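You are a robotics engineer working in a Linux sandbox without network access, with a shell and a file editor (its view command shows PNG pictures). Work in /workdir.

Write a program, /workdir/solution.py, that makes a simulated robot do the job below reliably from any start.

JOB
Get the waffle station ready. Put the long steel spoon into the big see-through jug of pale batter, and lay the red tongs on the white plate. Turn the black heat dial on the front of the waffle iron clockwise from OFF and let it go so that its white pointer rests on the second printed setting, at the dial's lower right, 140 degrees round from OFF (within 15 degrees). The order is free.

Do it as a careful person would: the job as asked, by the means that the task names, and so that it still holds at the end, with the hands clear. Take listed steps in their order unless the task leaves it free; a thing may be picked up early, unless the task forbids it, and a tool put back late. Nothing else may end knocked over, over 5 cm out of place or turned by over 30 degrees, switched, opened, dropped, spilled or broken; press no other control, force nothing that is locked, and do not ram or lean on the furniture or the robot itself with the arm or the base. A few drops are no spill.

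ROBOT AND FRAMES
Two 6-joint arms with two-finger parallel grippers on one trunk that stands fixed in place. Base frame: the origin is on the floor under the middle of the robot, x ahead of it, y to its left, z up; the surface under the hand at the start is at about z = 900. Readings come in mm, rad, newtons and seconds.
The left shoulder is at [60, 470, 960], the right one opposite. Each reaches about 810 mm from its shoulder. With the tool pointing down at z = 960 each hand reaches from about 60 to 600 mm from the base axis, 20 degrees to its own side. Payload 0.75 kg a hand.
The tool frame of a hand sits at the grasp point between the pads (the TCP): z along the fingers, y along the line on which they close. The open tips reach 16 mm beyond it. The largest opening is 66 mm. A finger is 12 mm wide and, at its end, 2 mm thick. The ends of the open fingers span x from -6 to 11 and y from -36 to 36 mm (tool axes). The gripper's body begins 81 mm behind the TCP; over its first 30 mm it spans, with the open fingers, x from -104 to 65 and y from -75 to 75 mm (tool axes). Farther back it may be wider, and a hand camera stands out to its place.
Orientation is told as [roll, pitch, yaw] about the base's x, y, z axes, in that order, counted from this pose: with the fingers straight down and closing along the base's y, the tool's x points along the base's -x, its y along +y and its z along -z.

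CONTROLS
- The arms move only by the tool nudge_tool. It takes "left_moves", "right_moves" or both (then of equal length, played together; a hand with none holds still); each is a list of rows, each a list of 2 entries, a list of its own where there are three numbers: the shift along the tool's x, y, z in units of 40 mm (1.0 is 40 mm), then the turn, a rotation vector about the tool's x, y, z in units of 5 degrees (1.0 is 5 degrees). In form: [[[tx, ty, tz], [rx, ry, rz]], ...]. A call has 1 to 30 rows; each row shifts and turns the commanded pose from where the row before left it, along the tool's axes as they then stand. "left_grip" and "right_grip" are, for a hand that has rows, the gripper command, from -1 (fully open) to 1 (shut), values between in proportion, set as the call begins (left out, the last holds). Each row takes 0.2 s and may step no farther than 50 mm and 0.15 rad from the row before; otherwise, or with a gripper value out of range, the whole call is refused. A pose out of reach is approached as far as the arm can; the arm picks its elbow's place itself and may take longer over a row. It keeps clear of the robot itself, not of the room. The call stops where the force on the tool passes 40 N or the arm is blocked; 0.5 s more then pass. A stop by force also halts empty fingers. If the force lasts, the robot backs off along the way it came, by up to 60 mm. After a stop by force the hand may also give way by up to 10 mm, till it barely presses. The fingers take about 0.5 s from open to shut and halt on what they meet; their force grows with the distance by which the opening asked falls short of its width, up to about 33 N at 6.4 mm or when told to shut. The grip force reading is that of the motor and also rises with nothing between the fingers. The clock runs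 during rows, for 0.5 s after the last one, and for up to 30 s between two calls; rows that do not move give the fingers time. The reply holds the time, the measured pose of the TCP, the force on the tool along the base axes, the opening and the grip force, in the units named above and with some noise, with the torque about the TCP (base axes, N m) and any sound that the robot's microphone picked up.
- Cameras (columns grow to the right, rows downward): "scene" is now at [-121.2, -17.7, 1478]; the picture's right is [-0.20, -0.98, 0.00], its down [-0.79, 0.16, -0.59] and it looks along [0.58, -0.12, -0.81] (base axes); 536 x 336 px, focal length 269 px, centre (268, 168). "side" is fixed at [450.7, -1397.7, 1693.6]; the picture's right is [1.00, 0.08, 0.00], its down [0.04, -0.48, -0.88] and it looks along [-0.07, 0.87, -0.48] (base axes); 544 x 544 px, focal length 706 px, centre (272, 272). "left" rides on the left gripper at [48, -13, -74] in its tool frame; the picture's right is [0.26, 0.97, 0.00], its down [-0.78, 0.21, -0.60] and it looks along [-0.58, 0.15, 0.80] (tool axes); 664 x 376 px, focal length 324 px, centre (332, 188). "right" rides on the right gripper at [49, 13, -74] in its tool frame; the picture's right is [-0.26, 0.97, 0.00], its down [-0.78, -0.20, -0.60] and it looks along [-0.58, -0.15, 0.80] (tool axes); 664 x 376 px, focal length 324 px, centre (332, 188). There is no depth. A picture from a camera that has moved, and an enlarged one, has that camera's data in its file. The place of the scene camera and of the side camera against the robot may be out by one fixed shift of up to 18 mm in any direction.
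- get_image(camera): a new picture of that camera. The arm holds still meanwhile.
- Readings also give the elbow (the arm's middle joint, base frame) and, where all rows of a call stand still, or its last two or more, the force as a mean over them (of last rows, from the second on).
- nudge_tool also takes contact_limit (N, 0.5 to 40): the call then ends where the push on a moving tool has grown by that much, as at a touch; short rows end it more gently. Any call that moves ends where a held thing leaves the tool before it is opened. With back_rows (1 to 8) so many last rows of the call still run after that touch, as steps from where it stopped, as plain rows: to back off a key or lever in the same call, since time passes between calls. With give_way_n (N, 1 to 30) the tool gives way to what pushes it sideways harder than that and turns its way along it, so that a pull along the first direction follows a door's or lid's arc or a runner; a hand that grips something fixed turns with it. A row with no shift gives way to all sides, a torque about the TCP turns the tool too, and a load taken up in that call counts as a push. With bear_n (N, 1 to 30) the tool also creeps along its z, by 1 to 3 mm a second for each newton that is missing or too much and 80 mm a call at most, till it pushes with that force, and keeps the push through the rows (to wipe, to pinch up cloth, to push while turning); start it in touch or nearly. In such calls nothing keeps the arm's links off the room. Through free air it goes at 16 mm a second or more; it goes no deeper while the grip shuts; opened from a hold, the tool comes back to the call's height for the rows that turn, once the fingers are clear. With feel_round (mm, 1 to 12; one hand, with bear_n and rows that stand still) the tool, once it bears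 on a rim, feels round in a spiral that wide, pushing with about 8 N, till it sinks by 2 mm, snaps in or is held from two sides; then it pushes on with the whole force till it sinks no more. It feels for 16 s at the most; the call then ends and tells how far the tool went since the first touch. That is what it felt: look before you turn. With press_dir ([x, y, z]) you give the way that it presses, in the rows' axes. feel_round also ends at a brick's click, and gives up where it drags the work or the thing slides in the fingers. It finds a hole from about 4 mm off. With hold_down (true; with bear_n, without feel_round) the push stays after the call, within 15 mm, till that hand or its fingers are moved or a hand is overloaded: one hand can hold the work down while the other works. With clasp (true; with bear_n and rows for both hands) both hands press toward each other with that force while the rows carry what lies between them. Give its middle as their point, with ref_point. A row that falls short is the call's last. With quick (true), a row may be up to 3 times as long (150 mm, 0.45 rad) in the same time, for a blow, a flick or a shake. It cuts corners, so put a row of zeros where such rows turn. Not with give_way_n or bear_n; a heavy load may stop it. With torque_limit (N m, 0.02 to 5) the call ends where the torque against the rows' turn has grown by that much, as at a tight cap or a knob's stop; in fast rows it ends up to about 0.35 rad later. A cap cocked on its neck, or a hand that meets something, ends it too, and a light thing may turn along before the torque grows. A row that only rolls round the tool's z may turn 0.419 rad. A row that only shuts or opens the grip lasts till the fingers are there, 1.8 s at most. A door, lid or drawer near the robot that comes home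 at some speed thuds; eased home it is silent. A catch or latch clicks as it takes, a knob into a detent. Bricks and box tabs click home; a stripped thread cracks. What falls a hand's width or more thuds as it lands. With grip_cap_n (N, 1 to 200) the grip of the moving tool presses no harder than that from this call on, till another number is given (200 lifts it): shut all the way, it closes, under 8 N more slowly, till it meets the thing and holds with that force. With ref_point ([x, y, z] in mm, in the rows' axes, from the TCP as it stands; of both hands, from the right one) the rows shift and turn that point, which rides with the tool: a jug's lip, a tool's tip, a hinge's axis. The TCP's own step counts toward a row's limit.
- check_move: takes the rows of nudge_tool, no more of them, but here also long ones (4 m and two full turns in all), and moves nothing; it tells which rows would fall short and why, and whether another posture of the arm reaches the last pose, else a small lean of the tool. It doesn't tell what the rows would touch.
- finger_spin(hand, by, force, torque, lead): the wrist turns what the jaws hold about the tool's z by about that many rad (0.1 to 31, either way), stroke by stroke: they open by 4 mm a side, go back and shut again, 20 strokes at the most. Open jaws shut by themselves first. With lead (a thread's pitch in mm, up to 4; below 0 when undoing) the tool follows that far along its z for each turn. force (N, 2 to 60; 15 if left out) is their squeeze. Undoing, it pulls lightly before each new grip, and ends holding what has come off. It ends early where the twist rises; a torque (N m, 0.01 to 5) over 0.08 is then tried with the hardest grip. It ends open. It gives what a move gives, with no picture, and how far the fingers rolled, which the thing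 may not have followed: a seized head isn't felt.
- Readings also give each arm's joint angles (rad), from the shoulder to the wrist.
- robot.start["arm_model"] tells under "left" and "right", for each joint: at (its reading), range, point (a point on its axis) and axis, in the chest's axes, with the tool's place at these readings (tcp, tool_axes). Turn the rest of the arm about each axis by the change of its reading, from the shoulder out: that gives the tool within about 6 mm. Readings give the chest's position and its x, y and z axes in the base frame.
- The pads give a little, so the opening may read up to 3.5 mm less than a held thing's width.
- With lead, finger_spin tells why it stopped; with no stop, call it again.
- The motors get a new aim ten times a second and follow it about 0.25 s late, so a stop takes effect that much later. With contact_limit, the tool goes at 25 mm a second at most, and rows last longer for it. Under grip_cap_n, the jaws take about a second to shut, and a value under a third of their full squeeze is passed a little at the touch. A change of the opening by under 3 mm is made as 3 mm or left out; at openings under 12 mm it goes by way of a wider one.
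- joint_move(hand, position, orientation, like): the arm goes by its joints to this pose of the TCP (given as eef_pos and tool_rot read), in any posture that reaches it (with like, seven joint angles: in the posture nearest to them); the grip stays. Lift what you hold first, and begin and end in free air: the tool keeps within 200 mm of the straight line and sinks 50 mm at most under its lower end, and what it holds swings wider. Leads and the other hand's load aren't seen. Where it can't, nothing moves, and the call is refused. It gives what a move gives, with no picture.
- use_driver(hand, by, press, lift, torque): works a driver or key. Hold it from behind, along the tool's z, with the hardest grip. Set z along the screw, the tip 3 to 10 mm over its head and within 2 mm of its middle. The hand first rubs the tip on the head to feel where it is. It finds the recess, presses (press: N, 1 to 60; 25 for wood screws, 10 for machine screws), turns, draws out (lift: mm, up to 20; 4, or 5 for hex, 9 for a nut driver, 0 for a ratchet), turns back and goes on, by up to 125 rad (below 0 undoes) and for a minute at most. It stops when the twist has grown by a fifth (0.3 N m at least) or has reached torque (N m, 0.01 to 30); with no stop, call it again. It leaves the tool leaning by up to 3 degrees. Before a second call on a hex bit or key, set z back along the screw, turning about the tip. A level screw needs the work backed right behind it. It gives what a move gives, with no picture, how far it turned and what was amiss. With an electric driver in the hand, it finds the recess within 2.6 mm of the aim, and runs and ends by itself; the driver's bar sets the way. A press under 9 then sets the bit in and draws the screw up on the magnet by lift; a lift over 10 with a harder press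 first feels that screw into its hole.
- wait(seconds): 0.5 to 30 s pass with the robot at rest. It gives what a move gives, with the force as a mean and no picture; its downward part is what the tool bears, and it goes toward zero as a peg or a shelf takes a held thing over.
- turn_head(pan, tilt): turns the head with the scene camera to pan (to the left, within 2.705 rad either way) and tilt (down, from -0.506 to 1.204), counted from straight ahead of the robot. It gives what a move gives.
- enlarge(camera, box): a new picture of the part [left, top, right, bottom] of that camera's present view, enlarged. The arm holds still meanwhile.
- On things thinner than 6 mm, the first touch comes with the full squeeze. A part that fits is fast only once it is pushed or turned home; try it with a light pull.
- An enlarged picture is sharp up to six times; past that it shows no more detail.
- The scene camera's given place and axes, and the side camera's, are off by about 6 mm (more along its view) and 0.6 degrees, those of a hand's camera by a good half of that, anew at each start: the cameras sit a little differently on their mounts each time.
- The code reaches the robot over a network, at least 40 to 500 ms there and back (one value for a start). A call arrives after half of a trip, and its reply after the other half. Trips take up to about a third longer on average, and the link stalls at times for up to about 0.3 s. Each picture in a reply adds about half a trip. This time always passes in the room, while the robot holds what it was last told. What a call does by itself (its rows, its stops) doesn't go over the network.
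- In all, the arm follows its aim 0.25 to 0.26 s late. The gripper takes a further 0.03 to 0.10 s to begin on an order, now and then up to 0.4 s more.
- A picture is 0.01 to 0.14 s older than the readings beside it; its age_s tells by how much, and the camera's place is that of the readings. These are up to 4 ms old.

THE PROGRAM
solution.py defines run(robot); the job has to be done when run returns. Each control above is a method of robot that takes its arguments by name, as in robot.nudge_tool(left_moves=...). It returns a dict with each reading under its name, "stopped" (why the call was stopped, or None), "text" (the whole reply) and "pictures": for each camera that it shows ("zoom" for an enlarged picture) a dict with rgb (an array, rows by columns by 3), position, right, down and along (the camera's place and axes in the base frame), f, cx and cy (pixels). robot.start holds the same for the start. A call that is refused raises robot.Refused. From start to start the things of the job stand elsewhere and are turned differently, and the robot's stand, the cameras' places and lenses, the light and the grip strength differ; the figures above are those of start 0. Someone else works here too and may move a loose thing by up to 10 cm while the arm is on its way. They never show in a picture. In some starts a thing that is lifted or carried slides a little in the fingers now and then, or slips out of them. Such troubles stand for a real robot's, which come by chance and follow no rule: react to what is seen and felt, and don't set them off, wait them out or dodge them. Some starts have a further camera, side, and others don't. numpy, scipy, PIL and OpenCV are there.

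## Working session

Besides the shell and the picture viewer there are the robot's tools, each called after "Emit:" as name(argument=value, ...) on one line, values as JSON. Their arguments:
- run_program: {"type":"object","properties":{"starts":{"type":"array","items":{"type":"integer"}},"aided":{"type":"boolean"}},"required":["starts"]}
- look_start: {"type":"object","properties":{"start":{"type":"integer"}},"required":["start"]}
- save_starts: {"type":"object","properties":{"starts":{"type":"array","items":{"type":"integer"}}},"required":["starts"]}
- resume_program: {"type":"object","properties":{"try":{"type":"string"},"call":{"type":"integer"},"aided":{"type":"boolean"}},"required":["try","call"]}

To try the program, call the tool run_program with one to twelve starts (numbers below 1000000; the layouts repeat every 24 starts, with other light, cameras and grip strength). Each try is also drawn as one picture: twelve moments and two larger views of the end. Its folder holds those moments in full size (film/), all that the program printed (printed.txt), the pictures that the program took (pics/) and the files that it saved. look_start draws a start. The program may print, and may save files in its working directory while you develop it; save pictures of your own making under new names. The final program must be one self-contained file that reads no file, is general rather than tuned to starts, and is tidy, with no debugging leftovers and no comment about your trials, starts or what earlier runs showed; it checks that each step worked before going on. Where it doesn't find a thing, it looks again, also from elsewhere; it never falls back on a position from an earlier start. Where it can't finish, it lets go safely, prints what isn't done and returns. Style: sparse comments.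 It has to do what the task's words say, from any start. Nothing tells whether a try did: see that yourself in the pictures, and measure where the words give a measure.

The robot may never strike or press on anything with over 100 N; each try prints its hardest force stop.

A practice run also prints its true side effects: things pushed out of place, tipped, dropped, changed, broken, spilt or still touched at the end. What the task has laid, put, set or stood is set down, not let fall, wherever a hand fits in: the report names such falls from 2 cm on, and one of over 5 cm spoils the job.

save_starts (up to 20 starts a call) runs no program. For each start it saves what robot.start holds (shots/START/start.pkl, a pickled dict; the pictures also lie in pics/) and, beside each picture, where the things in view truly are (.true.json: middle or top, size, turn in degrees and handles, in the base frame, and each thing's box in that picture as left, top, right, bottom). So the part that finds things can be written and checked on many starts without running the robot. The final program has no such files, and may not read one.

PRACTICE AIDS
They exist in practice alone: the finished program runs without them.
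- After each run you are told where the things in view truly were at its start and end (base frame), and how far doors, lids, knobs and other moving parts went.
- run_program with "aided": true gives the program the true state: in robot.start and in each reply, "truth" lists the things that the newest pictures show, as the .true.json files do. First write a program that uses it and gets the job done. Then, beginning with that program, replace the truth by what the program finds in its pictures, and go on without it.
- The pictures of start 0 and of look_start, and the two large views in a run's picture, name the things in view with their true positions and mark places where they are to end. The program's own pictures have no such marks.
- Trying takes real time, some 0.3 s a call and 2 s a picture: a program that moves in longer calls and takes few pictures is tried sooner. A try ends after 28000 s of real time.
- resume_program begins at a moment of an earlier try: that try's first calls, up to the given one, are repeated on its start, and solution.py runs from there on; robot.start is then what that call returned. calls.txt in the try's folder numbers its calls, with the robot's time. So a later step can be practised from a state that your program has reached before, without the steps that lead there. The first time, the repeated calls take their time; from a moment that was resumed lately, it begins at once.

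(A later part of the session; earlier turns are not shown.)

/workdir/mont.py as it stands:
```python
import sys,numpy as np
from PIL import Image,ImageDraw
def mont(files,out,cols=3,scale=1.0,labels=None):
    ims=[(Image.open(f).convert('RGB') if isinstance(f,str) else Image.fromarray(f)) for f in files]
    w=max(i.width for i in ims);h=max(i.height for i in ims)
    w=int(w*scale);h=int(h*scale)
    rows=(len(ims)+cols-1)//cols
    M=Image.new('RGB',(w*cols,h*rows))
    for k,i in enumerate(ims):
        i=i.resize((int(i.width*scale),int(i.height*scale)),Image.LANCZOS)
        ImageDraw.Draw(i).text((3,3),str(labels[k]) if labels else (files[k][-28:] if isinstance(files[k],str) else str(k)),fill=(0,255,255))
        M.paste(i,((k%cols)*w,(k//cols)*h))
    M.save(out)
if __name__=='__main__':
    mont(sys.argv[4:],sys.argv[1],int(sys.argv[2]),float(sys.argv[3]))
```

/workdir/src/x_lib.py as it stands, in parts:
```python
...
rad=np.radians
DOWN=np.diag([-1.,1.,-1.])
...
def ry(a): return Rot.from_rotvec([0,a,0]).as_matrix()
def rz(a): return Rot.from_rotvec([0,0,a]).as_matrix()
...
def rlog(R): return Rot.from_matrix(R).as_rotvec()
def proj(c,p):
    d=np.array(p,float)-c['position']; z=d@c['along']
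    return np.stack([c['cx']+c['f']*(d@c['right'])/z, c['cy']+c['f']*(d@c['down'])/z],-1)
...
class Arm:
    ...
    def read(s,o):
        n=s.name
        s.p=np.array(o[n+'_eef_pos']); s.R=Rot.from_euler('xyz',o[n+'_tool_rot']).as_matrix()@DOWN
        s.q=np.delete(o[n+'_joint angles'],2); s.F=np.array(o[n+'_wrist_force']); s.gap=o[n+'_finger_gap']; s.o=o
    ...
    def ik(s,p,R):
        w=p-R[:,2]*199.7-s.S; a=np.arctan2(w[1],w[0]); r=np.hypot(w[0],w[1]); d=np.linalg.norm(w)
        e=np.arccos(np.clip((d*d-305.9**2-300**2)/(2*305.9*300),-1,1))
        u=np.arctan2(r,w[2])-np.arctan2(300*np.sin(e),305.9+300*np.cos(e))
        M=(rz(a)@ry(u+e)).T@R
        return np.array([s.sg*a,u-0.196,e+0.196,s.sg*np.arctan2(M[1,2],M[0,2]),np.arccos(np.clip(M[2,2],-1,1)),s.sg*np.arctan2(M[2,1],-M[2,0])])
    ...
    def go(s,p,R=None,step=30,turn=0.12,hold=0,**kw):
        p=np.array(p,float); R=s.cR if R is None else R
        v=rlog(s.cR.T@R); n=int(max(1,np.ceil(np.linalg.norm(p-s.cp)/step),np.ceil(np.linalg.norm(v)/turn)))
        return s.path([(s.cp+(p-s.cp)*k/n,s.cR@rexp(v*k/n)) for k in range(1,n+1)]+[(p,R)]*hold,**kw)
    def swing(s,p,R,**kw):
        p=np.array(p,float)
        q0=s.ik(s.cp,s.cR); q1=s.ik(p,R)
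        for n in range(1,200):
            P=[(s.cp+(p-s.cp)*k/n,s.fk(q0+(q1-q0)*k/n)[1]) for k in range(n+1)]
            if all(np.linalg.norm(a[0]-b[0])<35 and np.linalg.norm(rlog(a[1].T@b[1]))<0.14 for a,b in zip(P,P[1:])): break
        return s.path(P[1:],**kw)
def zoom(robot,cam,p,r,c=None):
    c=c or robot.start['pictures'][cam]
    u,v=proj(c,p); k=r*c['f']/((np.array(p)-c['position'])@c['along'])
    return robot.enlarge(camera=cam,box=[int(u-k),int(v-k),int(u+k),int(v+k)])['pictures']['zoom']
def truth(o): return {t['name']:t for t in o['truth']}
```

View /workdir/v/a.png

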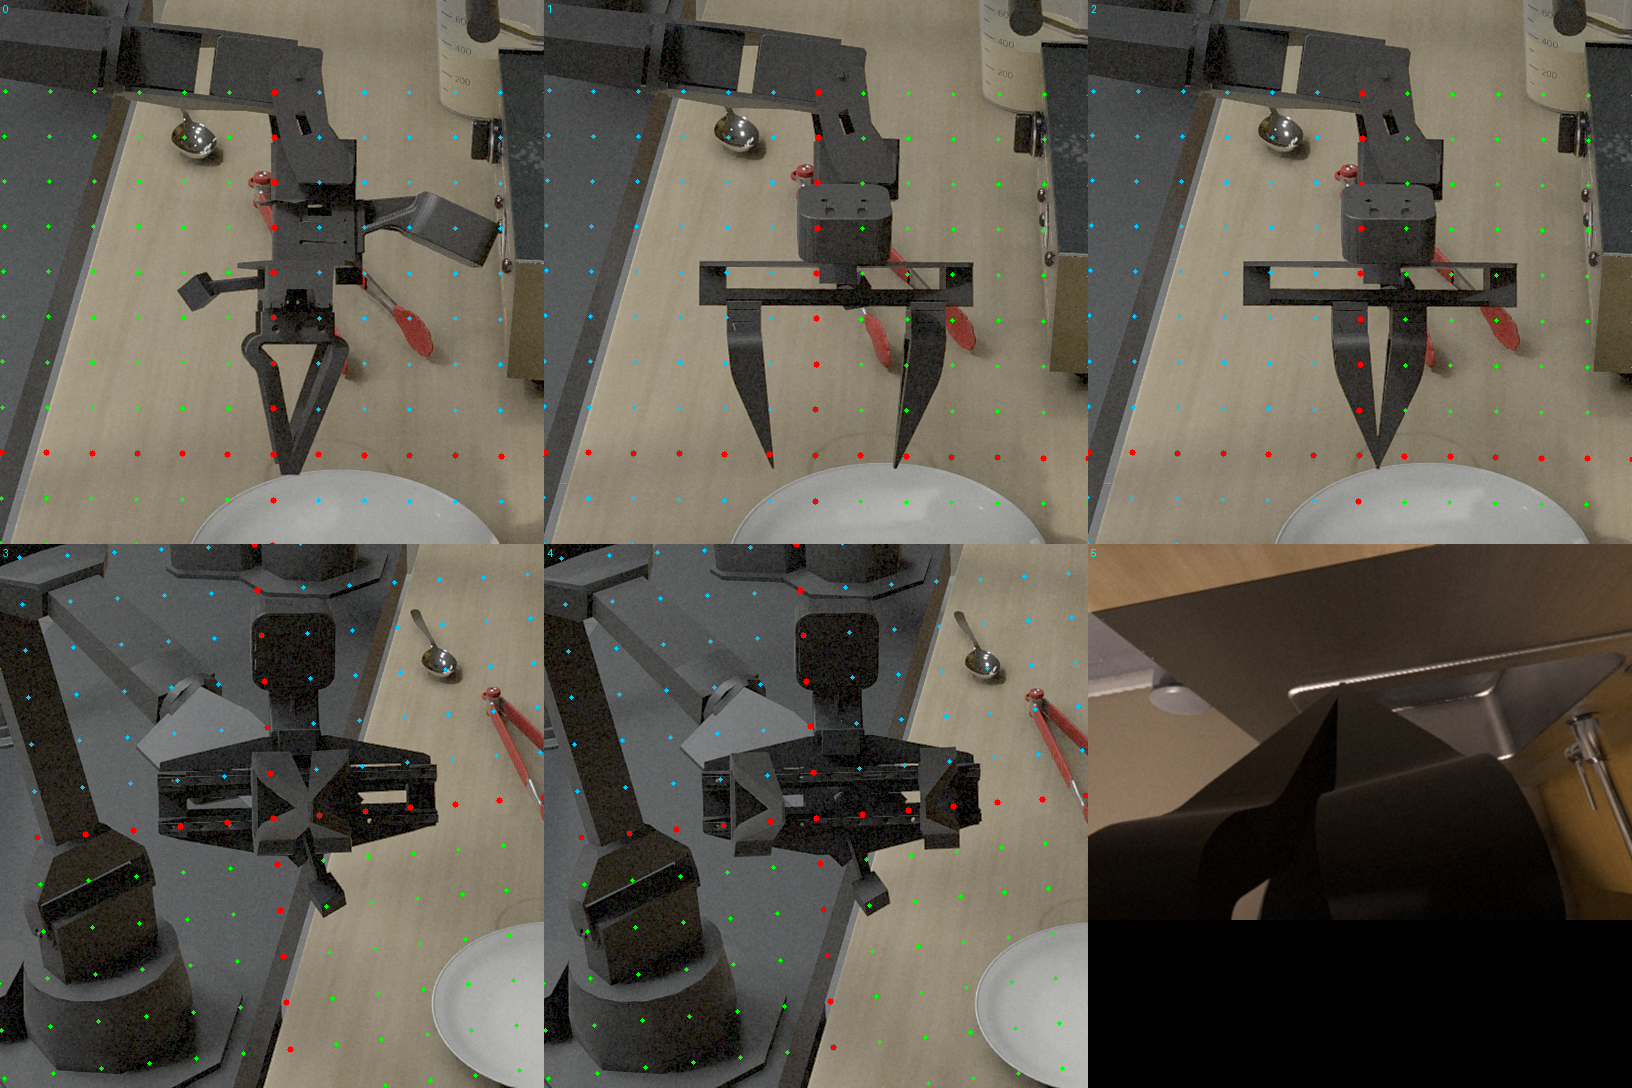

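```bash
cd /workdir; cat > src/x2.py <<'E'
def run(robot):
    A={n:Arm(robot,n) for n in ['left','right']}
    T=truth(robot.start)
    D={'scene':[],'hand':[],'truth':robot.start['truth'],'start':robot.start}
    for x in [300,480]:
      for y in [450,225,0,-225,-450]:
        try: D['scene'].append(zoom(robot,'scene',[x,y,900],110))
        except robot.Refused as e: print(e)
    def snap(a,tag):
        c=robot.get_image(camera=a.name)
        D['hand'].append((a.name,tag,c['pictures'][a.name],a.p,a.R,a.q,a.cp,a.cR))
    d=np.array(T['waffle heat dial']['pivot'])
    D['panel']=zoom(robot,'scene',d+[0,-80,0],110)
    for n,a in A.items():
        s=-a.sg
        for p,R in [([330,300*s,1080],DOWN),([330,300*s,980],DOWN),([330,300*s,1020],DOWN),([330,300*s,1020],rz(1.5)@DOWN),([400,300*s,1020],rz(2.4*s)@DOWN),([330,300*s,1020],DOWN),([330,300*s,1020],rz(-1.5)@DOWN),
                    ([330,200*s,1020],rz(-1.5)@ry(-0.5)@DOWN),([330,200*s,1020],rz(-1.5)@ry(0.5)@DOWN),([330,200*s,1020],ry(0.5)@DOWN),([330,200*s,1020],ry(-0.4)@DOWN),([300,50*s,1020],DOWN),([300,-20*s,1020],ry(0.3)@DOWN)]:
            a.swing(p,R,log=False,hold=2) if 0 else a.swing(p,R,log=False); snap(a,'t')
        R=ry(-rad(65))@DOWN
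        a.swing(d+[-140,0,70],R); snap(a,'d')
        a.go(d+[-70,0,15],R); snap(a,'d')
        a.go(d+[-70,0,25],R@rz(rad(-80))); snap(a,'d')
        a.go(d+[-70,0,25],R@rz(rad(80))); snap(a,'d')
        a.go(d+[-150,0,120],R)
        a.swing([300,470*s,1160],DOWN)
    pickle.dump(D,open('D.pkl','wb'))
E
cat src/x_lib.py src/x2.py > solution.py
```

```text
(no output)
```

Emit:
run_program(starts=[1,5,21], aided=true)

```text
start 1: the program ran to its end; ended at 125 s after 83 calls; force stops 0; side effects: none; picture: runs/005_start1/film.png
truly, at the start (base frame, mm): spoon middle [390.0, 195.0, 909.0], turned 66.0 degrees; batter jug middle [592.0, 273.0, 973.0], turned 17.0 degrees; tongs middle [300.0, -151.0, 915.0], turned -123.0 degrees; side plate middle [361.0, -463.0, 910.0], turned -11.0 degrees; waffle heat dial middle [532.0, 31.0, 964.0], turned to 0.0 degrees (shut 0.0, open 210.0); blender speed dial middle [650.0, 721.0, 1066.0], turned to 0.0 degrees (shut 0.0, open 120.0)
truly, at the end (base frame, mm): spoon middle [390.0, 195.0, 909.0], turned 66.0 degrees; batter jug middle [592.0, 273.0, 973.0], turned 17.0 degrees; tongs middle [300.0, -151.0, 915.0], turned -123.0 degrees; side plate middle [361.0, -463.0, 910.0], turned -11.0 degrees; waffle heat dial middle [532.0, 31.0, 964.0], turned to 0.0 degrees (shut 0.0, open 210.0)
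truly, parts that move: waffle heat dial turns from 0 (shut) to 210 (open) degrees: 0 at the start, 0 to 0 on the way, 0 at the end; blender speed dial turns from 0 (shut) to 120 (open) degrees: 0 at the start, 0 to 0 on the way, 0 at the end; top counter unit drawer slides from 0 (shut) to 475 (open) mm: 0 at the start, 0 to 0 on the way, 0 at the end; second counter unit drawer slides from 0 (shut) to 475 (open) mm: 0 at the start, 0 to 0 on the way, 0 at the end; waffle iron lid turns from 0 (shut) to 86 (open) degrees: -0 at the start, -0 to -0 on the way, -0 at the end
-25 is not a number from 0 to 536
left t 43.7 cmd [ 399.   31. 1034.] err [ -1.   16.9 -13.3] [ 1.98 -3.63  1.75] dq [ 0.38 -0.13  5.31 -5.42  1.94  5.64] q [ 1.23  0.43  1.53 -1.31  1.17  1.81] F [  6.  -20.2  -1.9] gap 66.0 None []
left t 45.5 cmd [469.  31. 979.] err [-1.1 26.2  8.5] [ 0.77 -4.21  1.68] dq [-0.33 -3.37  6.89 -6.5   1.69  6.22] q [ 1.09  0.53  1.49 -1.4   1.02  1.87] F [-8.7 15.6  1.3] gap 66.0 None []
left t 49.0 cmd [469.  31. 989.] err [ 2.  23.   2.4] [10.52 -3.84 -2.76] dq [-0.67 -2.4   6.43 -6.9   0.87 -3.97] q [ 1.08  0.54  1.46 -1.39  1.02  3.06] F [-7.2 13.2 -1.6] gap 66.0 None []
left t 55.1 cmd [469.  31. 989.] err [ 2.5 22.4  5. ] [ 9.66 -3.84 -2.45] dq [-0.67 -2.4   5.74 -6.38  1.04 -3.88] q [ 1.08  0.54  1.45 -1.38  1.02  0.27] F [ 2.2 -2.4  1.4] gap 66.0 None []
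left t 58.7 cmd [ 389.   31. 1084.] err [ -3.3   7.8 -19.6] [12.26 -3.28 -2.6 ] dq [ 0.94  0.92  4.59 -5.39  1.56 -5.2 ] q [ 1.26  0.4   1.43 -1.26  1.24  1.49] F [ 1.1  1.1 -8.7] gap 66.0 None []
left t 62.3 cmd [ 300.  470. 1160.] err [11.9 -3.5 60.5] [ 9.33 -2.74 -2.59] dq [  8.42   5.56 -17.11 -10.89   9.63   0.4 ] q [ 0.15 -0.24  1.28 -0.19  2.07  0.01] F [ 0.3 -0.1 -8.4] gap 66.0 None []
right t 105.6 cmd [ 399.   31. 1034.] err [ -2.3 -20.3 -14.7] [-1.82 -3.74 -1.67] dq [ 0.38 -1.86  8.36 -5.77  0.65  6.94] q [ 1.27  0.62  1.22 -1.26  1.24  1.7 ] F [ 6.5 23.3 -0.8] gap 66.0 None []
right t 107.4 cmd [469.  31. 979.] err [  0.7 -26.3   8.6] [-0.63 -4.21 -1.59] dq [-0.44 -4.51  9.52 -6.94  0.1   7.19] q [ 1.14  0.72  1.15 -1.31  1.1   1.72] F [-10.5 -20.2   0.2] gap 66.0 None []
right t 111.2 cmd [469.  31. 989.] err [  1.8 -25.4  -0.3] [-1.21 -4.3  -1.38] dq [-0.44 -3.81  9.8  -7.64 -0.29  7.72] q [ 1.14  0.73  1.13 -1.31  1.1   0.3 ] F [ -3.6 -11.4  -2.6] gap 66.0 None []
right t 117.2 cmd [469.  31. 989.] err [  1.8 -24.2   1.5] [-2.73 -4.03 -0.75] dq [-0.44 -3.81  9.28 -7.01 -0.29  5.51] q [ 1.14  0.73  1.12 -1.29  1.1   3.06] F [ -7.4 -16.8  -3.1] gap 66.0 None []
right t 120.9 cmd [ 389.   31. 1084.] err [ -3.2 -16.7 -20.4] [-3.71 -3.84 -1.08] dq [ 0.66 -1.89  9.62 -6.04 -0.16  5.75] q [ 1.29  0.58  1.13 -1.23  1.31  1.55] F [-0.2 -3.7 -8.6] gap 66.0 None []
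right t 124.7 cmd [ 300. -470. 1160.] err [-15.8 -16.4   0.7] [-0.94 -3.49 -0.83] dq [-3.5  -4.81  3.8  -0.8  -2.46 -2.98] q [-0.06 -0.42  1.65 -0.01  1.86 -0.05] F [ -0.7  -0.1 -10.3] gap 66.0 None []

start 5: the program ran to its end; ended at 132 s after 83 calls; force stops 0; side effects: none; picture: runs/005_start5/film.png
truly, at the start (base frame, mm): spoon middle [333.0, 164.0, 909.0], turned -179.0 degrees; batter jug middle [517.0, 303.0, 973.0], turned -163.0 degrees; tongs middle [339.0, -90.0, 915.0], turned -61.0 degrees; side plate middle [445.0, -447.0, 910.0], turned -4.0 degrees; waffle heat dial middle [532.0, 31.0, 964.0], turned to 0.0 degrees (shut 0.0, open 210.0)
truly, at the end (base frame, mm): spoon middle [333.0, 164.0, 909.0], turned -179.0 degrees; batter jug middle [517.0, 303.0, 973.0], turned -163.0 degrees; tongs middle [339.0, -90.0, 915.0], turned -61.0 degrees; side plate middle [445.0, -447.0, 910.0], turned -4.0 degrees; waffle heat dial middle [532.0, 31.0, 964.0], turned to 0.0 degrees (shut 0.0, open 210.0)
truly, parts that move: waffle heat dial turns from 0 (shut) to 210 (open) degrees: 0 at the start, 0 to 0 on the way, 0 at the end; top counter unit drawer slides from 0 (shut) to 475 (open) mm: 0 at the start, 0 to 0 on the way, 0 at the end; second counter unit drawer slides from 0 (shut) to 475 (open) mm: 0 at the start, 0 to 0 on the way, 0 at the end; waffle iron lid turns from 0 (shut) to 86 (open) degrees: -0 at the start, -0 to -0 on the way, -0 at the end
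left t 46.7 cmd [ 399.   31. 1034.] err [ -1.6  17.8 -12.8] [ 2.14 -3.24  1.89] dq [ 0.27 -0.3   5.37 -4.96  1.94  5.24] q [ 1.23  0.43  1.53 -1.31  1.17  1.81] F [  4.9 -18.1  -2.5] gap 65.9 None []
left t 48.8 cmd [469.  31. 979.] err [-0.7 24.1  8.1] [ 0.91 -4.22  1.53] dq [-0.33 -3.03  6.43 -6.5   1.58  5.93] q [ 1.09  0.54  1.48 -1.4   1.02  1.87] F [-9.6 14.4  1.3] gap 65.9 None []
left t 52.5 cmd [469.  31. 989.] err [ 1.3 21.3  2. ] [ 9.5  -3.06 -2.28] dq [-0.56 -2.11  5.57 -5.52  0.98 -4.2 ] q [ 1.08  0.54  1.45 -1.37  1.02  3.06] F [-5.3 10.3 -2. ] gap 65.9 None []
left t 58.8 cmd [469.  31. 989.] err [ 2.  21.7  3.7] [ 9.24 -3.12 -1.92] dq [-0.56 -2.11  5.17 -5.29  1.38 -4.17] q [ 1.08  0.54  1.44 -1.36  1.02  0.26] F [-4.2  9.9 -0.9] gap 65.9 None []
left t 62.8 cmd [ 389.   31. 1084.] err [ -1.7   8.  -16.2] [11.19 -2.92 -2.08] dq [ 0.71  0.81  3.79 -4.76  1.67 -5.08] q [ 1.26  0.4   1.42 -1.25  1.24  1.49] F [ 2.1 -3.2 -7.2] gap 65.9 None []
left t 66.5 cmd [ 300.  470. 1160.] err [ 8.4 -2.5 56.1] [ 8.55 -2.57 -2.05] dq [  7.62   4.58 -15.34  -9.91   8.83   0.8 ] q [ 0.13 -0.26  1.31 -0.17  2.05  0.01] F [ 1.7 -0.7 -8.5] gap 65.9 None []
right t 111.7 cmd [ 399.   31. 1034.] err [ -0.8 -20.4 -14.7] [-2.24 -3.66 -1.52] dq [ 0.21 -1.74  8.24 -5.77  0.42  6.31] q [ 1.27  0.62  1.22 -1.26  1.24  1.69] F [ 6.  24.2 -1.8] gap 65.9 None []
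right t 113.7 cmd [469.  31. 979.] err [  2.4 -26.5   6.5] [-1.05 -4.22 -1.5 ] dq [-0.61 -4.34  9.4  -7.   -0.13  6.85] q [ 1.13  0.73  1.14 -1.31  1.1   1.71] F [-10.2 -21.   -0.2] gap 65.9 None []
right t 117.5 cmd [469.  31. 989.] err [  3.  -25.6  -1.9] [-1.59 -3.99 -1.38] dq [-0.61 -3.58  9.57 -7.29 -0.41  7.2 ] q [ 1.13  0.73  1.13 -1.3   1.1   0.29] F [ -4.8 -12.8  -4.4] gap 65.9 None []
right t 123.6 cmd [469.  31. 989.] err [  3.1 -23.4   3.5] [-4.27 -3.97 -0.1 ] dq [-0.56 -3.58  8.48 -6.72 -0.07  2.99] q [ 1.13  0.73  1.11 -1.29  1.11  3.01] F [ -5.2 -16.7  -1.9] gap 65.9 None []
right t 127.4 cmd [ 389.   31. 1084.] err [ -3.9 -18.8 -19.6] [-2.56 -4.09 -1.57] dq [ 0.66 -2.52 10.59 -6.44 -0.27  7.53] q [ 1.29  0.57  1.14 -1.23  1.3   1.58] F [ 0.5 -2.7 -7.7] gap 65.9 None []
right t 131.3 cmd [ 300. -470. 1160.] err [-20.6 -20.1  -8.7] [-0.15 -3.78 -1.21] dq [-5.39 -6.42  6.89  0.17 -4.18 -4.18] q [-0.09 -0.45  1.7   0.    1.83 -0.07] F [ 0.2  0.2 -9.7] gap 65.9 None []

start 21: the program ran to its end; ended at 106 s after 83 calls; force stops 0; side effects: none; picture: runs/005_start21/film.png
truly, at the start (base frame, mm): spoon middle [347.0, 205.0, 909.0], turned 4.0 degrees; batter jug middle [571.0, 325.0, 973.0], turned 6.0 degrees; tongs middle [390.0, -94.0, 915.0], turned 0.0 degrees; side plate middle [409.0, -321.0, 910.0], turned -83.0 degrees; waffle heat dial middle [582.0, -19.0, 964.0], turned to 0.0 degrees (shut 0.0, open 210.0)
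truly, at the end (base frame, mm): spoon middle [347.0, 205.0, 909.0], turned 4.0 degrees; batter jug middle [571.0, 325.0, 973.0], turned 6.0 degrees; tongs middle [390.0, -94.0, 915.0], turned 0.0 degrees; side plate middle [409.0, -321.0, 910.0], turned -83.0 degrees; waffle heat dial middle [582.0, -19.0, 964.0], turned to 0.0 degrees (shut 0.0, open 210.0)
truly, parts that move: waffle heat dial turns from 0 (shut) to 210 (open) degrees: 0 at the start, 0 to 0 on the way, 0 at the end; top counter unit drawer slides from 0 (shut) to 475 (open) mm: 0 at the start, 0 to 0 on the way, 0 at the end; second counter unit drawer slides from 0 (shut) to 475 (open) mm: 0 at the start, 0 to 0 on the way, 0 at the end; waffle iron lid turns from 0 (shut) to 86 (open) degrees: -0 at the start, -0 to -0 on the way, -0 at the end
left t 34.6 cmd [ 449.  -19. 1034.] err [ -1.6  18.6 -16. ] [ 2.36 -3.21  1.44] dq [ 0.14 -1.75  8.15 -6.13  0.1   6.46] q [ 1.17  0.64  1.17 -1.26  1.15  1.63] F [ 10.9 -25.   -1.9] gap 66.0 None []
left t 36.0 cmd [519. -19. 979.] err [-0.9 25.1 10.4] [ 0.73 -3.93  1.34] dq [-0.51 -5.15 10.2  -7.38 -0.63  7.51] q [ 1.04  0.77  1.05 -1.28  1.03  1.63] F [-14.2  21.6   0.3] gap 66.0 None []
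left t 39.1 cmd [519. -19. 989.] err [ 0.8 24.5  3.7] [ 1.61 -3.85  1.21] dq [-0.56 -4.54 10.21 -7.69 -1.03  7.23] q [ 1.04  0.77  1.03 -1.28  1.03  2.99] F [-9.4 16.1 -3.2] gap 66.0 None []
left t 44.7 cmd [519. -19. 989.] err [ 1.1 24.4  4.3] [ 1.18 -3.91  1.32] dq [-0.56 -4.54 10.04 -7.57 -0.85  7.55] q [ 1.04  0.77  1.02 -1.27  1.03  0.2 ] F [-5.5 11.8 -1.4] gap 66.0 None []
left t 47.9 cmd [ 439.  -19. 1084.] err [ -3.6  16.7 -16.1] [ 2.64 -3.54  0.91] dq [ 0.46 -2.93 10.29 -6.45 -1.13  6.72] q [ 1.19  0.59  1.09 -1.21  1.21  1.51] F [  8.7 -20.7  -1.7] gap 66.0 None []
left t 51.5 cmd [ 300.  470. 1160.] err [-19.2  17.6  -3.7] [ 0.16 -4.3   1.21] dq [-4.7  -6.25  5.69  0.17 -3.78 -3.5 ] q [-0.08 -0.45  1.68  0.    1.83 -0.06] F [11.8  1.6  8.7] gap 66.0 None []
right t 89.1 cmd [ 449.  -19. 1034.] err [ -2.2 -17.7 -12.9] [-2.14 -3.37 -1.43] dq [ 0.13 -1.09  6.5  -6.09  1.01  6.05] q [ 1.14  0.52  1.38 -1.3   1.1   1.72] F [ 7.4 18.8 -2.4] gap 66.0 None []
right t 90.4 cmd [519. -19. 979.] err [ -0.6 -24.4  10.8] [-0.73 -3.81 -1.45] dq [-0.54 -3.87  7.45 -6.75  0.61  6.32] q [ 1.01  0.65  1.27 -1.35  0.97  1.73] F [-11.5 -15.4   0.3] gap 66.0 None []
right t 93.7 cmd [519. -19. 989.] err [ -0.2 -23.7   0.7] [-1.44 -3.61 -1.09] dq [-0.54 -3.07  7.77 -7.31  0.11  6.81] q [ 1.01  0.65  1.26 -1.34  0.97  0.31] F [-3.7 -6.3 -3.1] gap 66.0 None []
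right t 99.3 cmd [519. -19. 989.] err [  0.6 -23.    4.7] [-3.49 -3.69 -0.51] dq [-0.54 -3.07  7.09 -7.02  0.4   3.91] q [ 1.01  0.65  1.25 -1.34  0.97  3.06] F [ -6.2 -11.1  -1.9] gap 66.0 None []
right t 102.5 cmd [ 439.  -19. 1084.] err [ -3.1 -15.1 -14.5] [-4.15 -3.13 -0.35] dq [ 0.4  -1.4   7.13 -5.85  0.25  3.78] q [ 1.16  0.47  1.3  -1.24  1.16  1.54] F [ 4.4  7.1 -4.9] gap 66.0 None []
right t 105.9 cmd [ 300. -470. 1160.] err [-11.7 -14.6   7.4] [-1.91 -3.31 -0.63] dq [-2.01 -3.61  1.45 -1.89 -1.14 -2.12] q [-0.04 -0.4   1.61 -0.03  1.88 -0.04] F [ 3.7 -0.1 -4.8] gap 66.0 None []
```

```bash
cd /workdir; cat > t3.py <<'E'
exec(open('src/x_lib.py').read())
from mont import mont
D=pickle.load(open('runs/005_start5/D.pkl','rb'))
H=D['hand']
sel=[0,6,7,8,9,12,13,14,15,16,30,31]
mont([H[i][2]['rgb'] for i in sel],'v/a.png',3,0.8,labels=sel)
E
python3 t3.py
```

```text
(no output)
```

View /workdir/v/a.png

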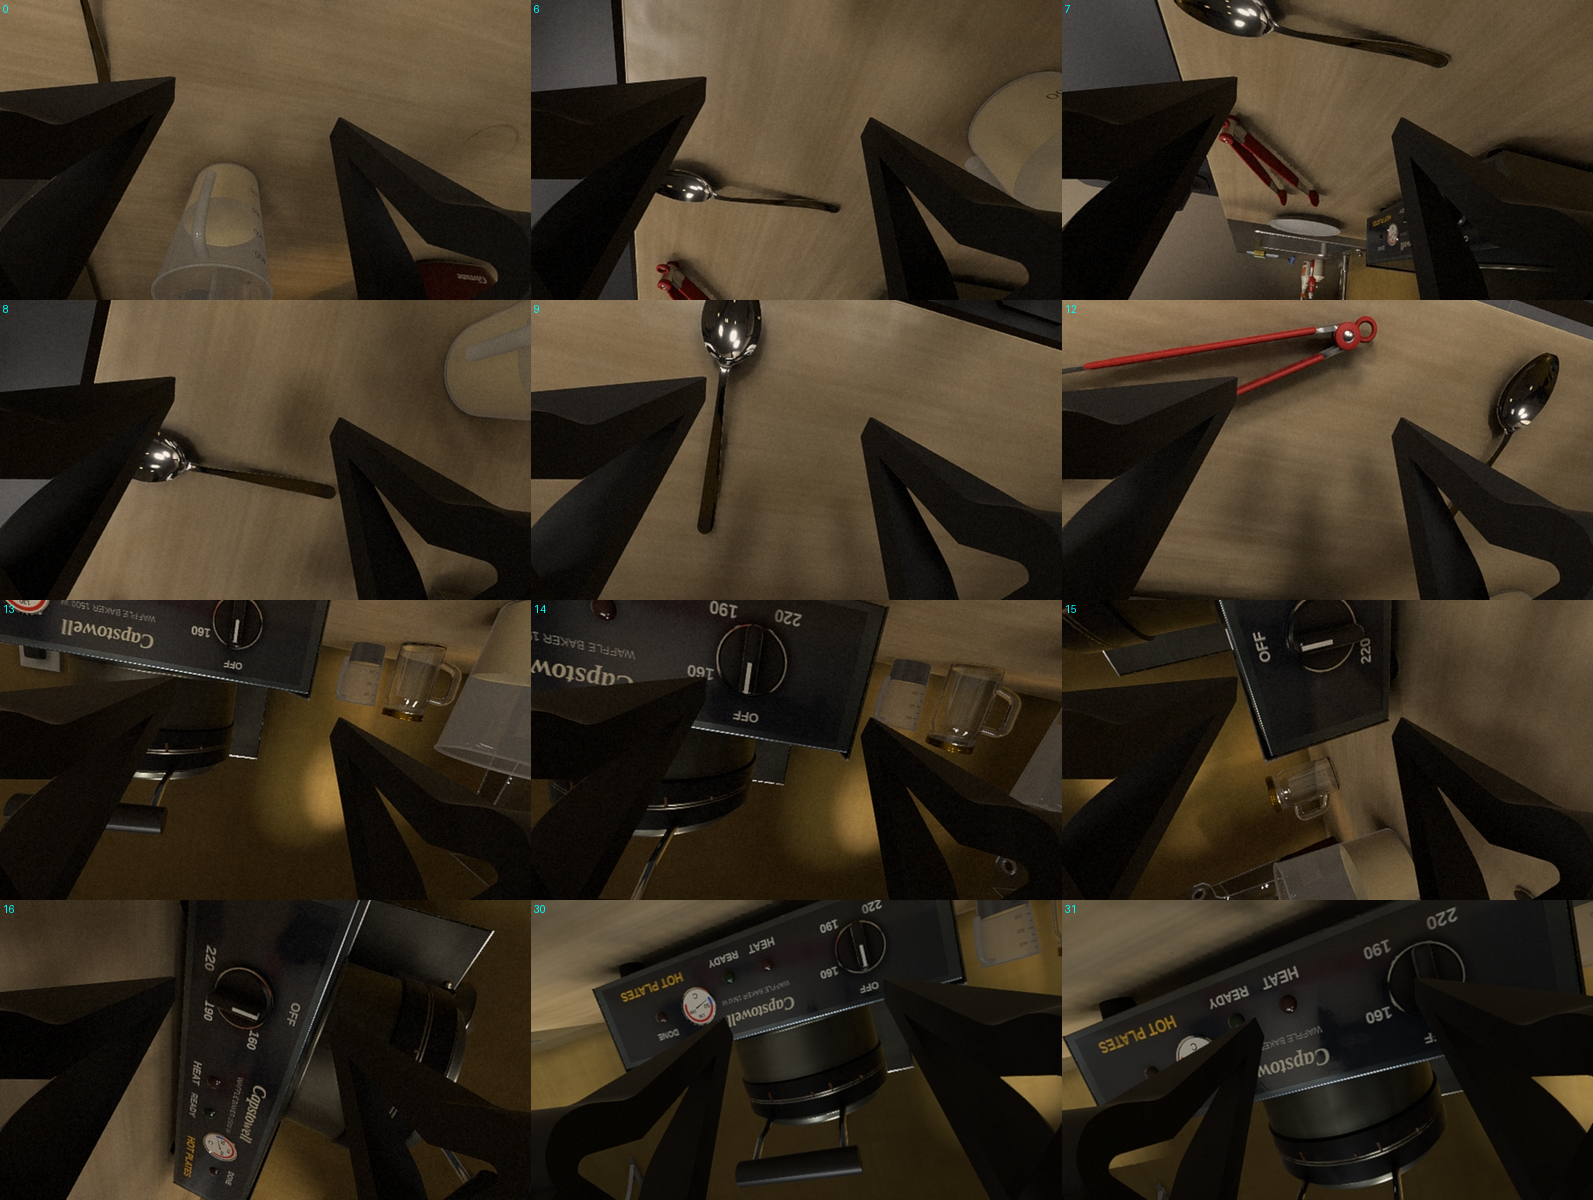

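```bash
cd /workdir; cat > t4.py <<'E'
exec(open('src/x_lib.py').read())
from mont import mont
import sys
D=pickle.load(open('runs/005_start5/D.pkl','rb'))
def ortho(c,x0,x1,y0,y1,z=900,res=1.0,mask=None):
    X,Y=np.meshgrid(np.arange(x1,x0,-res),np.arange(y1,y0,-res),indexing='ij')
    P=np.stack([X,Y,0*X+z],-1); uv=proj(c,P).astype(np.float32)-0.5
    ok=((P-c['position'])@c['along']>1)
    im=cv2.remap(c['rgb'],uv[...,0],uv[...,1],cv2.INTER_LINEAR); im[~ok]=0
    return im
def hp(im):
    g=np.log(im.astype(np.float32).mean(2)+5)
    h=cv2.GaussianBlur(g,(0,0),0.9)-cv2.GaussianBlur(g,(0,0),4)
    return np.repeat(np.clip(128+h*3000,0,255).astype(np.uint8)[...,None],3,2)
H=D['hand']
box=(200,520,80,520)
ims=[ortho(c,*box) for c in [D['scene'][1],H[0][2],H[9][2]]]
mont(ims+[hp(i) for i in ims],'v/a.png',3,1.2)
E
python3 t4.py
```

```text
(no output)
```

View /workdir/v/a.png

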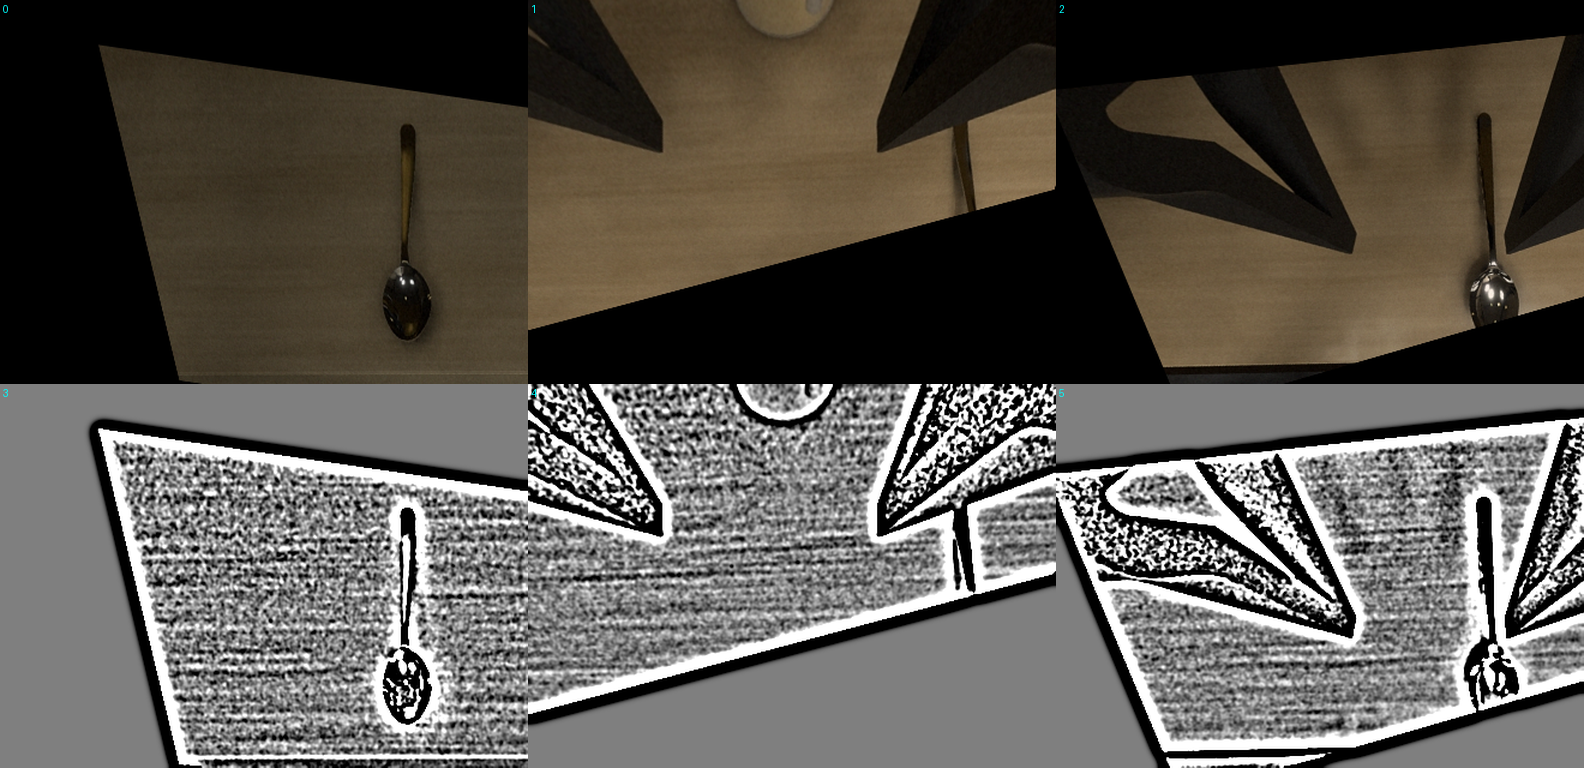

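```bash
cd /workdir; cat >> src/x_lib.py <<'E'
def jm(a,p,R,q=None):
    p=np.array(p,float)
    q=a.ik(p,R) if q is None else q
    o=a.robot.joint_move(hand=a.name,position=p.tolist(),orientation=Rot.from_matrix(R@DOWN).as_euler('xyz').tolist(),like=np.insert(q,2,0).tolist())
    a.read(o); a.cp,a.cR=p,R; s=a
    print('JM t',o['time'],'err',s.p-s.cp,np.degrees(rlog(s.R@s.cR.T)),'q',s.q,q,'F',s.F,o['stopped'],[l for l in o['text'].split('\n') if not l.startswith(('left','right','chest','head','time'))])
    return o
def short(a,tag=''):
    o=a.o; t=truth(o) if 'truth' in o else {}
    print(tag,'t',o['time'],'p',a.p,'err',a.p-a.cp,np.degrees(rlog(a.R@a.cR.T)).round(1),'F',a.F,'T',o[a.name+'_ft_torque'],'gap',a.gap,o[a.name+'_gripper_force'],o['stopped'],t.get('waffle heat dial',{}).get('now'),[l for l in o['text'].split('\n') if not l.startswith(('left_','right_','chest','head','time','left joints','right joints'))])
E
cat > src/x3.py <<'E'
def run(robot):
    a=Arm(robot,'left'); T=truth(robot.start)
    d=np.array(T['waffle heat dial']['pivot'])
    jm(a,[300,430,960],DOWN)
    a.go([300,430,935],grip=0,log=False); short(a)
    a.go([300,430,900],step=3,contact_limit=5,log=False); short(a,'touch')
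    a.cp,a.cR=a.p,a.R
    a.go(a.cp,log=False); short(a,'still')
    for k in range(5): a.go(a.cp+[0,0,-2],log=False); short(a)
    for k in range(6): a.go(a.cp+[0,0,4],log=False); short(a)
    a.go(a.cp+[0,0,80],log=False); short(a)
    R=rz(rad(-10))@ry(-rad(62))@DOWN
    tip=d+[-5,0,0]
    jm(a,tip-R[:,2]*100,R)
    a.go(tip-R[:,2]*40,grip=-0.2,log=False); short(a)
    robot.get_image(camera='left')
    zoom(robot,'side',d,50)
    a.go(tip+R[:,2]*0,step=3,contact_limit=5,log=False); short(a,'touch')
    a.cp,a.cR=a.p,a.R
    robot.get_image(camera='left')
    zoom(robot,'side',d,50)
    a.go(a.cp-[2,0,0],grip=1,grip_cap_n=15,hold=5,log=False); short(a,'grip')
    zoom(robot,'side',d,50)
    for k in range(7):
        a.go(a.cp,a.cR@rz(rad(20)),log=False)
        if k%2==0: robot.get_image(camera='left')
        zoom(robot,'side',d,50 if k%2==0 else 150)
        a.go(a.cp,log=False); short(a,'turn')
    a.go(a.cp,grip=0,hold=3,log=False); short(a,'open')
    a.go(a.cp-R[:,2]*50,log=False); robot.get_image(camera='left');short(a,'back')
E
cat src/x_lib.py src/x3.py > solution.py
```

```text
(no output)
```

Emit:
run_program(starts=[1], aided=true)

```text
start 1: the program ran to its end; ended at 55 s after 53 calls; force stops 0; side effects: none; picture: runs/006_start1/film.png
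truly, at the start (base frame, mm): spoon middle [390.0, 195.0, 909.0], turned 66.0 degrees; batter jug middle [592.0, 273.0, 973.0], turned 17.0 degrees; tongs middle [300.0, -151.0, 915.0], turned -123.0 degrees; side plate middle [361.0, -463.0, 910.0], turned -11.0 degrees; waffle heat dial middle [532.0, 31.0, 964.0], turned to 0.0 degrees (shut 0.0, open 210.0); blender speed dial middle [650.0, 721.0, 1066.0], turned to 0.0 degrees (shut 0.0, open 120.0)
truly, at the end (base frame, mm): spoon middle [390.0, 195.0, 909.0], turned 66.0 degrees; batter jug middle [592.0, 273.0, 973.0], turned 17.0 degrees; tongs middle [300.0, -151.0, 915.0], turned -123.0 degrees; side plate middle [361.0, -463.0, 910.0], turned -11.0 degrees; waffle heat dial middle [532.0, 31.0, 964.0], turned to 0.7 degrees (shut 0.0, open 210.0); top counter unit drawer middle [452.0, -99.0, 779.0], slid to 0.0 (shut 0.0, open 475.0); waffle iron lid middle [711.0, -68.0, 1127.0], turned to -0.0 degrees (shut 0.0, open 86.0); waffle iron middle [742.0, -68.0, 1040.0], turned -90.0 degrees; second counter unit drawer middle [452.0, -99.0, 635.0], slid to 0.0 (shut 0.0, open 475.0)
truly, parts that move: waffle heat dial turns from 0 (shut) to 210 (open) degrees: 0 at the start, 0 to 0.7 on the way, 0.7 at the end; blender speed dial turns from 0 (shut) to 120 (open) degrees: 0 at the start, 0 to 0 on the way, 0 at the end; right counter cupboard door turns from 0 (shut) to 108 (open) degrees: 0 at the start, 0 to 0 on the way, 0 at the end; top counter unit drawer slides from 0 (shut) to 475 (open) mm: 0 at the start, 0 to 0 on the way, 0 at the end; waffle iron lid turns from 0 (shut) to 86 (open) degrees: -0 at the start, -0 to -0 on the way, -0 at the end; second counter unit drawer slides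 from 0 (shut) to 475 (open) mm: 0 at the start, 0 to 0 on the way, 0 at the end
 0.4 -5.4] [ 0.2  1.4 -0. ] F [-3.5 -1.3 -9.3] T [-0.01, -0.29, -0.01] gap 33.0 0.1 None 0.0 []
 t 17.3 p [295.4 430.5 924.3] err [-3.5  0.6 -7.1] [0.3 1.9 0.1] F [  0.6   0.6 -10.7] T [-0.09, -0.31, -0.02] gap 33.0 0.0 None 0.0 []
 t 18.7 p [ 296.8  430.6 1004.1] err [-2.1  0.7 -7.3] [0.3 1.8 0.2] F [ 1.3 -2.2 -8.2] T [-0.02, -0.2, 0.01] gap 33.0 0.2 None 0.0 []
JM t 21.1 err [-0.95  4.67 -9.35] [1.01 1.22 0.52] q [ 1.07  0.39  1.57 -1.22  0.82  1.63] [ 1.07  0.39  1.56 -1.24  0.82  1.65] F [-8.  14.8 -0.3] None []
 t 22.5 p [495.4  40.4 974.7] err [-3.82  3.27 -8.08] [0.8 0.8 0.1] F [-11.3  14.1   0.7] T [0.06, 0.07, 0.34] gap 40.0 0.1 None 0.0 []
touch t 25.6 p [507.3  34.8 967.7] err [-26.7   3.8   3.7] [0.4 0.6 0.1] F [ 5.7 -8.4  1.5] T [-0.08, 0.13, -0.06] gap 40.0 0.3 stopped in row 7 (left hand): the force on the tool changed by as much as was asked; the commanded pose now lies on the row's line, as far along as the tool got 0.7 ["stopped in row 7 (left hand): the force on the tool changed by as much as was asked; the commanded pose now lies on the row's line, as far along as the tool got"]
grip t 28.5 p [506.4  36.2 964.5] err [ 1.1  1.4 -3.2] [ 0.5  0.2 -0. ] F [ 2.7 -4.1 -0.9] T [-0.19, 0.07, -0.25] gap 0.0 0.4 None 0.7 []
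turn t 32.2 p [505.9  36.3 964.2] err [ 0.6  1.5 -3.5] [ 0.6  0.2 -0. ] F [ 4.5 -6.  -1.2] T [0.12, -0.08, 0.1] gap 0.0 0.7 None 0.7 []
turn t 35.1 p [505.8  36.6 963.9] err [ 0.5  1.8 -3.8] [ 0.6  0.3 -0. ] F [ 2.9 -5.9 -1.7] T [0.12, -0.1, 0.09] gap 0.0 0.3 None 0.7 []
turn t 38.5 p [505.7  36.8 964. ] err [ 0.4  2.  -3.7] [ 0.8  0.1 -0.1] F [ 4.7 -8.  -0.6] T [0.14, -0.12, 0.11] gap 0.0 0.5 None 0.7 []
turn t 41.3 p [505.5  36.7 964. ] err [ 0.2  1.9 -3.7] [ 0.7  0.2 -0.1] F [-0.6  1.9 -1.6] T [-0.11, 0.02, -0.29] gap 0.0 0.4 None 0.7 []
turn t 44.6 p [505.4  36.6 964.1] err [ 0.1  1.8 -3.6] [ 0.7  0.2 -0.1] F [ 0.3  1.3 -0.6] T [-0.07, -0.08, -0.18] gap 0.0 0.6 None 0.7 []
turn t 47.6 p [505.4  36.6 964.7] err [ 0.1  1.8 -3. ] [ 0.9  0.2 -0.1] F [-1.2  3.2 -1.5] T [-0.09, 0.09, -0.08] gap 0.0 0.1 None 0.7 []
turn t 51.1 p [505.3  36.1 964.8] err [ 0.   1.3 -2.9] [ 0.7  0.3 -0.2] F [ 1.2 -0.2 -0.6] T [-0.16, 0.13, -0.2] gap 0.0 0.7 None 0.7 []
open t 52.9 p [505.2  35.9 965. ] err [-0.1  1.1 -2.7] [ 0.7  0.2 -0.3] F [ 0.6 -0.7 -1.7] T [-0.14, 0.1, -0.12] gap 33.0 0.1 None 0.7 []
back t 54.2 p [464.8  42.1 979.3] err [  2.98  -0.37 -11.87] [ 1.6  0.4 -0.3] F [ 10.4 -17.4  -3.8] T [-0.1, 0.04, -0.25] gap 33.0 0.1 None 0.7 []
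```

```bash
cd /workdir; head -14 runs/006_start1/printed.txt | cut -c1-170; ls runs/006_start1/pics/*.png | tail -n +5 | xargs -n1 basename | xargs; python3 mont.py v/a.png 4 0.6 $(ls runs/006_start1/pics/*.png | tail -n +5 | sed -n '1,5p;8p;11p;14p')
```

```text
JM t 1.7 err [0.5 1.3 2.1] [ 0.   -0.11  0.  ] q [ 0.16 -0.32  2.24  0.    1.23  0.16] [ 0.17 -0.32  2.25 -0.    1.22  0.17] F [0.3 1.5 6.4] None []
 t 2.7 p [300.5 430.4 935.5] err [0.5 0.4 0.5] [-0.  -0.2 -0.1] F [1.9 1.4 7.1] T [0.03, 0.25, -0.04] gap 33.0 0.1 None 0.0 []
touch t 5.2 p [298.9 429.9 917.4] err [-1.1 -0.1 17.4] [ 0.   0.1 -0.2] F [-6.1  2.1 -0.9] T [-0.05, -0.29, 0.0] gap 33.0 0.1 stopped in row 9 (left hand): the force on t
still t 6.2 p [298.6 429.9 917.5] err [-0.3  0.   0.1] [0.  0.1 0. ] F [-4.   0.5 -1.7] T [-0.05, -0.33, -0.02] gap 33.0 0.0 None 0.0 []
 t 7.2 p [298.8 429.9 917.5] err [-0.1  0.   2.1] [0. 0. 0.] F [ 2.1 -0.7  4.4] T [0.04, 0.33, 0.03] gap 33.0 0.0 None 0.0 []
 t 8.2 p [299.1 429.8 917.3] err [ 0.2 -0.1  3.9] [-0.  -0.1 -0.1] F [-1.4 -1.1  7.5] T [0.06, 0.29, -0.02] gap 33.0 0.0 None 0.0 []
 t 9.3 p [299.2 429.8 917.2] err [ 0.3 -0.1  5.8] [-0.  -0.1 -0.1] F [-4.1  1.3 12.4] T [0.05, 0.4, -0.09] gap 33.0 0.1 None 0.0 []
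 t 10.3 p [299.4 429.7 917.1] err [ 0.5 -0.2  7.7] [-0.  -0.2 -0.4] F [-3.8 -1.2 20.1] T [-0.03, 0.57, -0.18] gap 32.5 0.0 None 0.0 []
 t 11.3 p [299.8 429.4 917. ] err [ 0.9 -0.5  9.6] [-0.1 -0.2 -0.4] F [-6.3 -0.3 29.8] T [-0.09, 0.8, -0.25] gap 32.2 0.1 None 0.0 []
 t 12.3 p [299.8 429.5 917. ] err [ 0.9 -0.4  5.6] [-0.1 -0.2 -0.4] F [-7.9 -0.4 19.4] T [-0.26, -0.02, -0.27] gap 32.2 0.0 None 0.0 []
 t 13.3 p [299.5 429.6 917.3] err [ 0.6 -0.3  1.9] [-0.  -0.1 -0.3] F [-5.9 -0.1  3.9] T [-0.12, -0.22, -0.14] gap 32.8 0.1 None 0.0 []
 t 14.3 p [297.4 430.2 917.2] err [-1.5  0.3 -2.2] [ 0.1  0.5 -0. ] F [-6.8  0.2 -4.2] T [-0.09, -0.32, 0.0] gap 33.0 0.1 None 0.0 []
 t 15.3 p [296.6 430.2 919.3] err [-2.3  0.3 -4.1] [0.2 1.1 0.1] F [-7.2  0.4 -6.6] T [-0.07, -0.3, -0.02] gap 33.0 0.0 None 0.0 []
 t 16.3 p [296.7 430.3 922. ] err [-2.2  0.4 -5.4] [ 0.2  1.4 -0. ] F [-3.5 -1.3 -9.3] T [-0.01, -0.29, -0.01] gap 33.0 0.1 None 0.0 []
023_left.png 024_zoom.png 026_left.png 027_zoom.png 030_zoom.png 032_left.png 033_zoom.png 037_zoom.png 040_left.png 041_zoom.png 045_zoom.png 049_left.png 050_zoom.png 053_zoom.png 057_left.png 058_zoom.png 063_left.png
```

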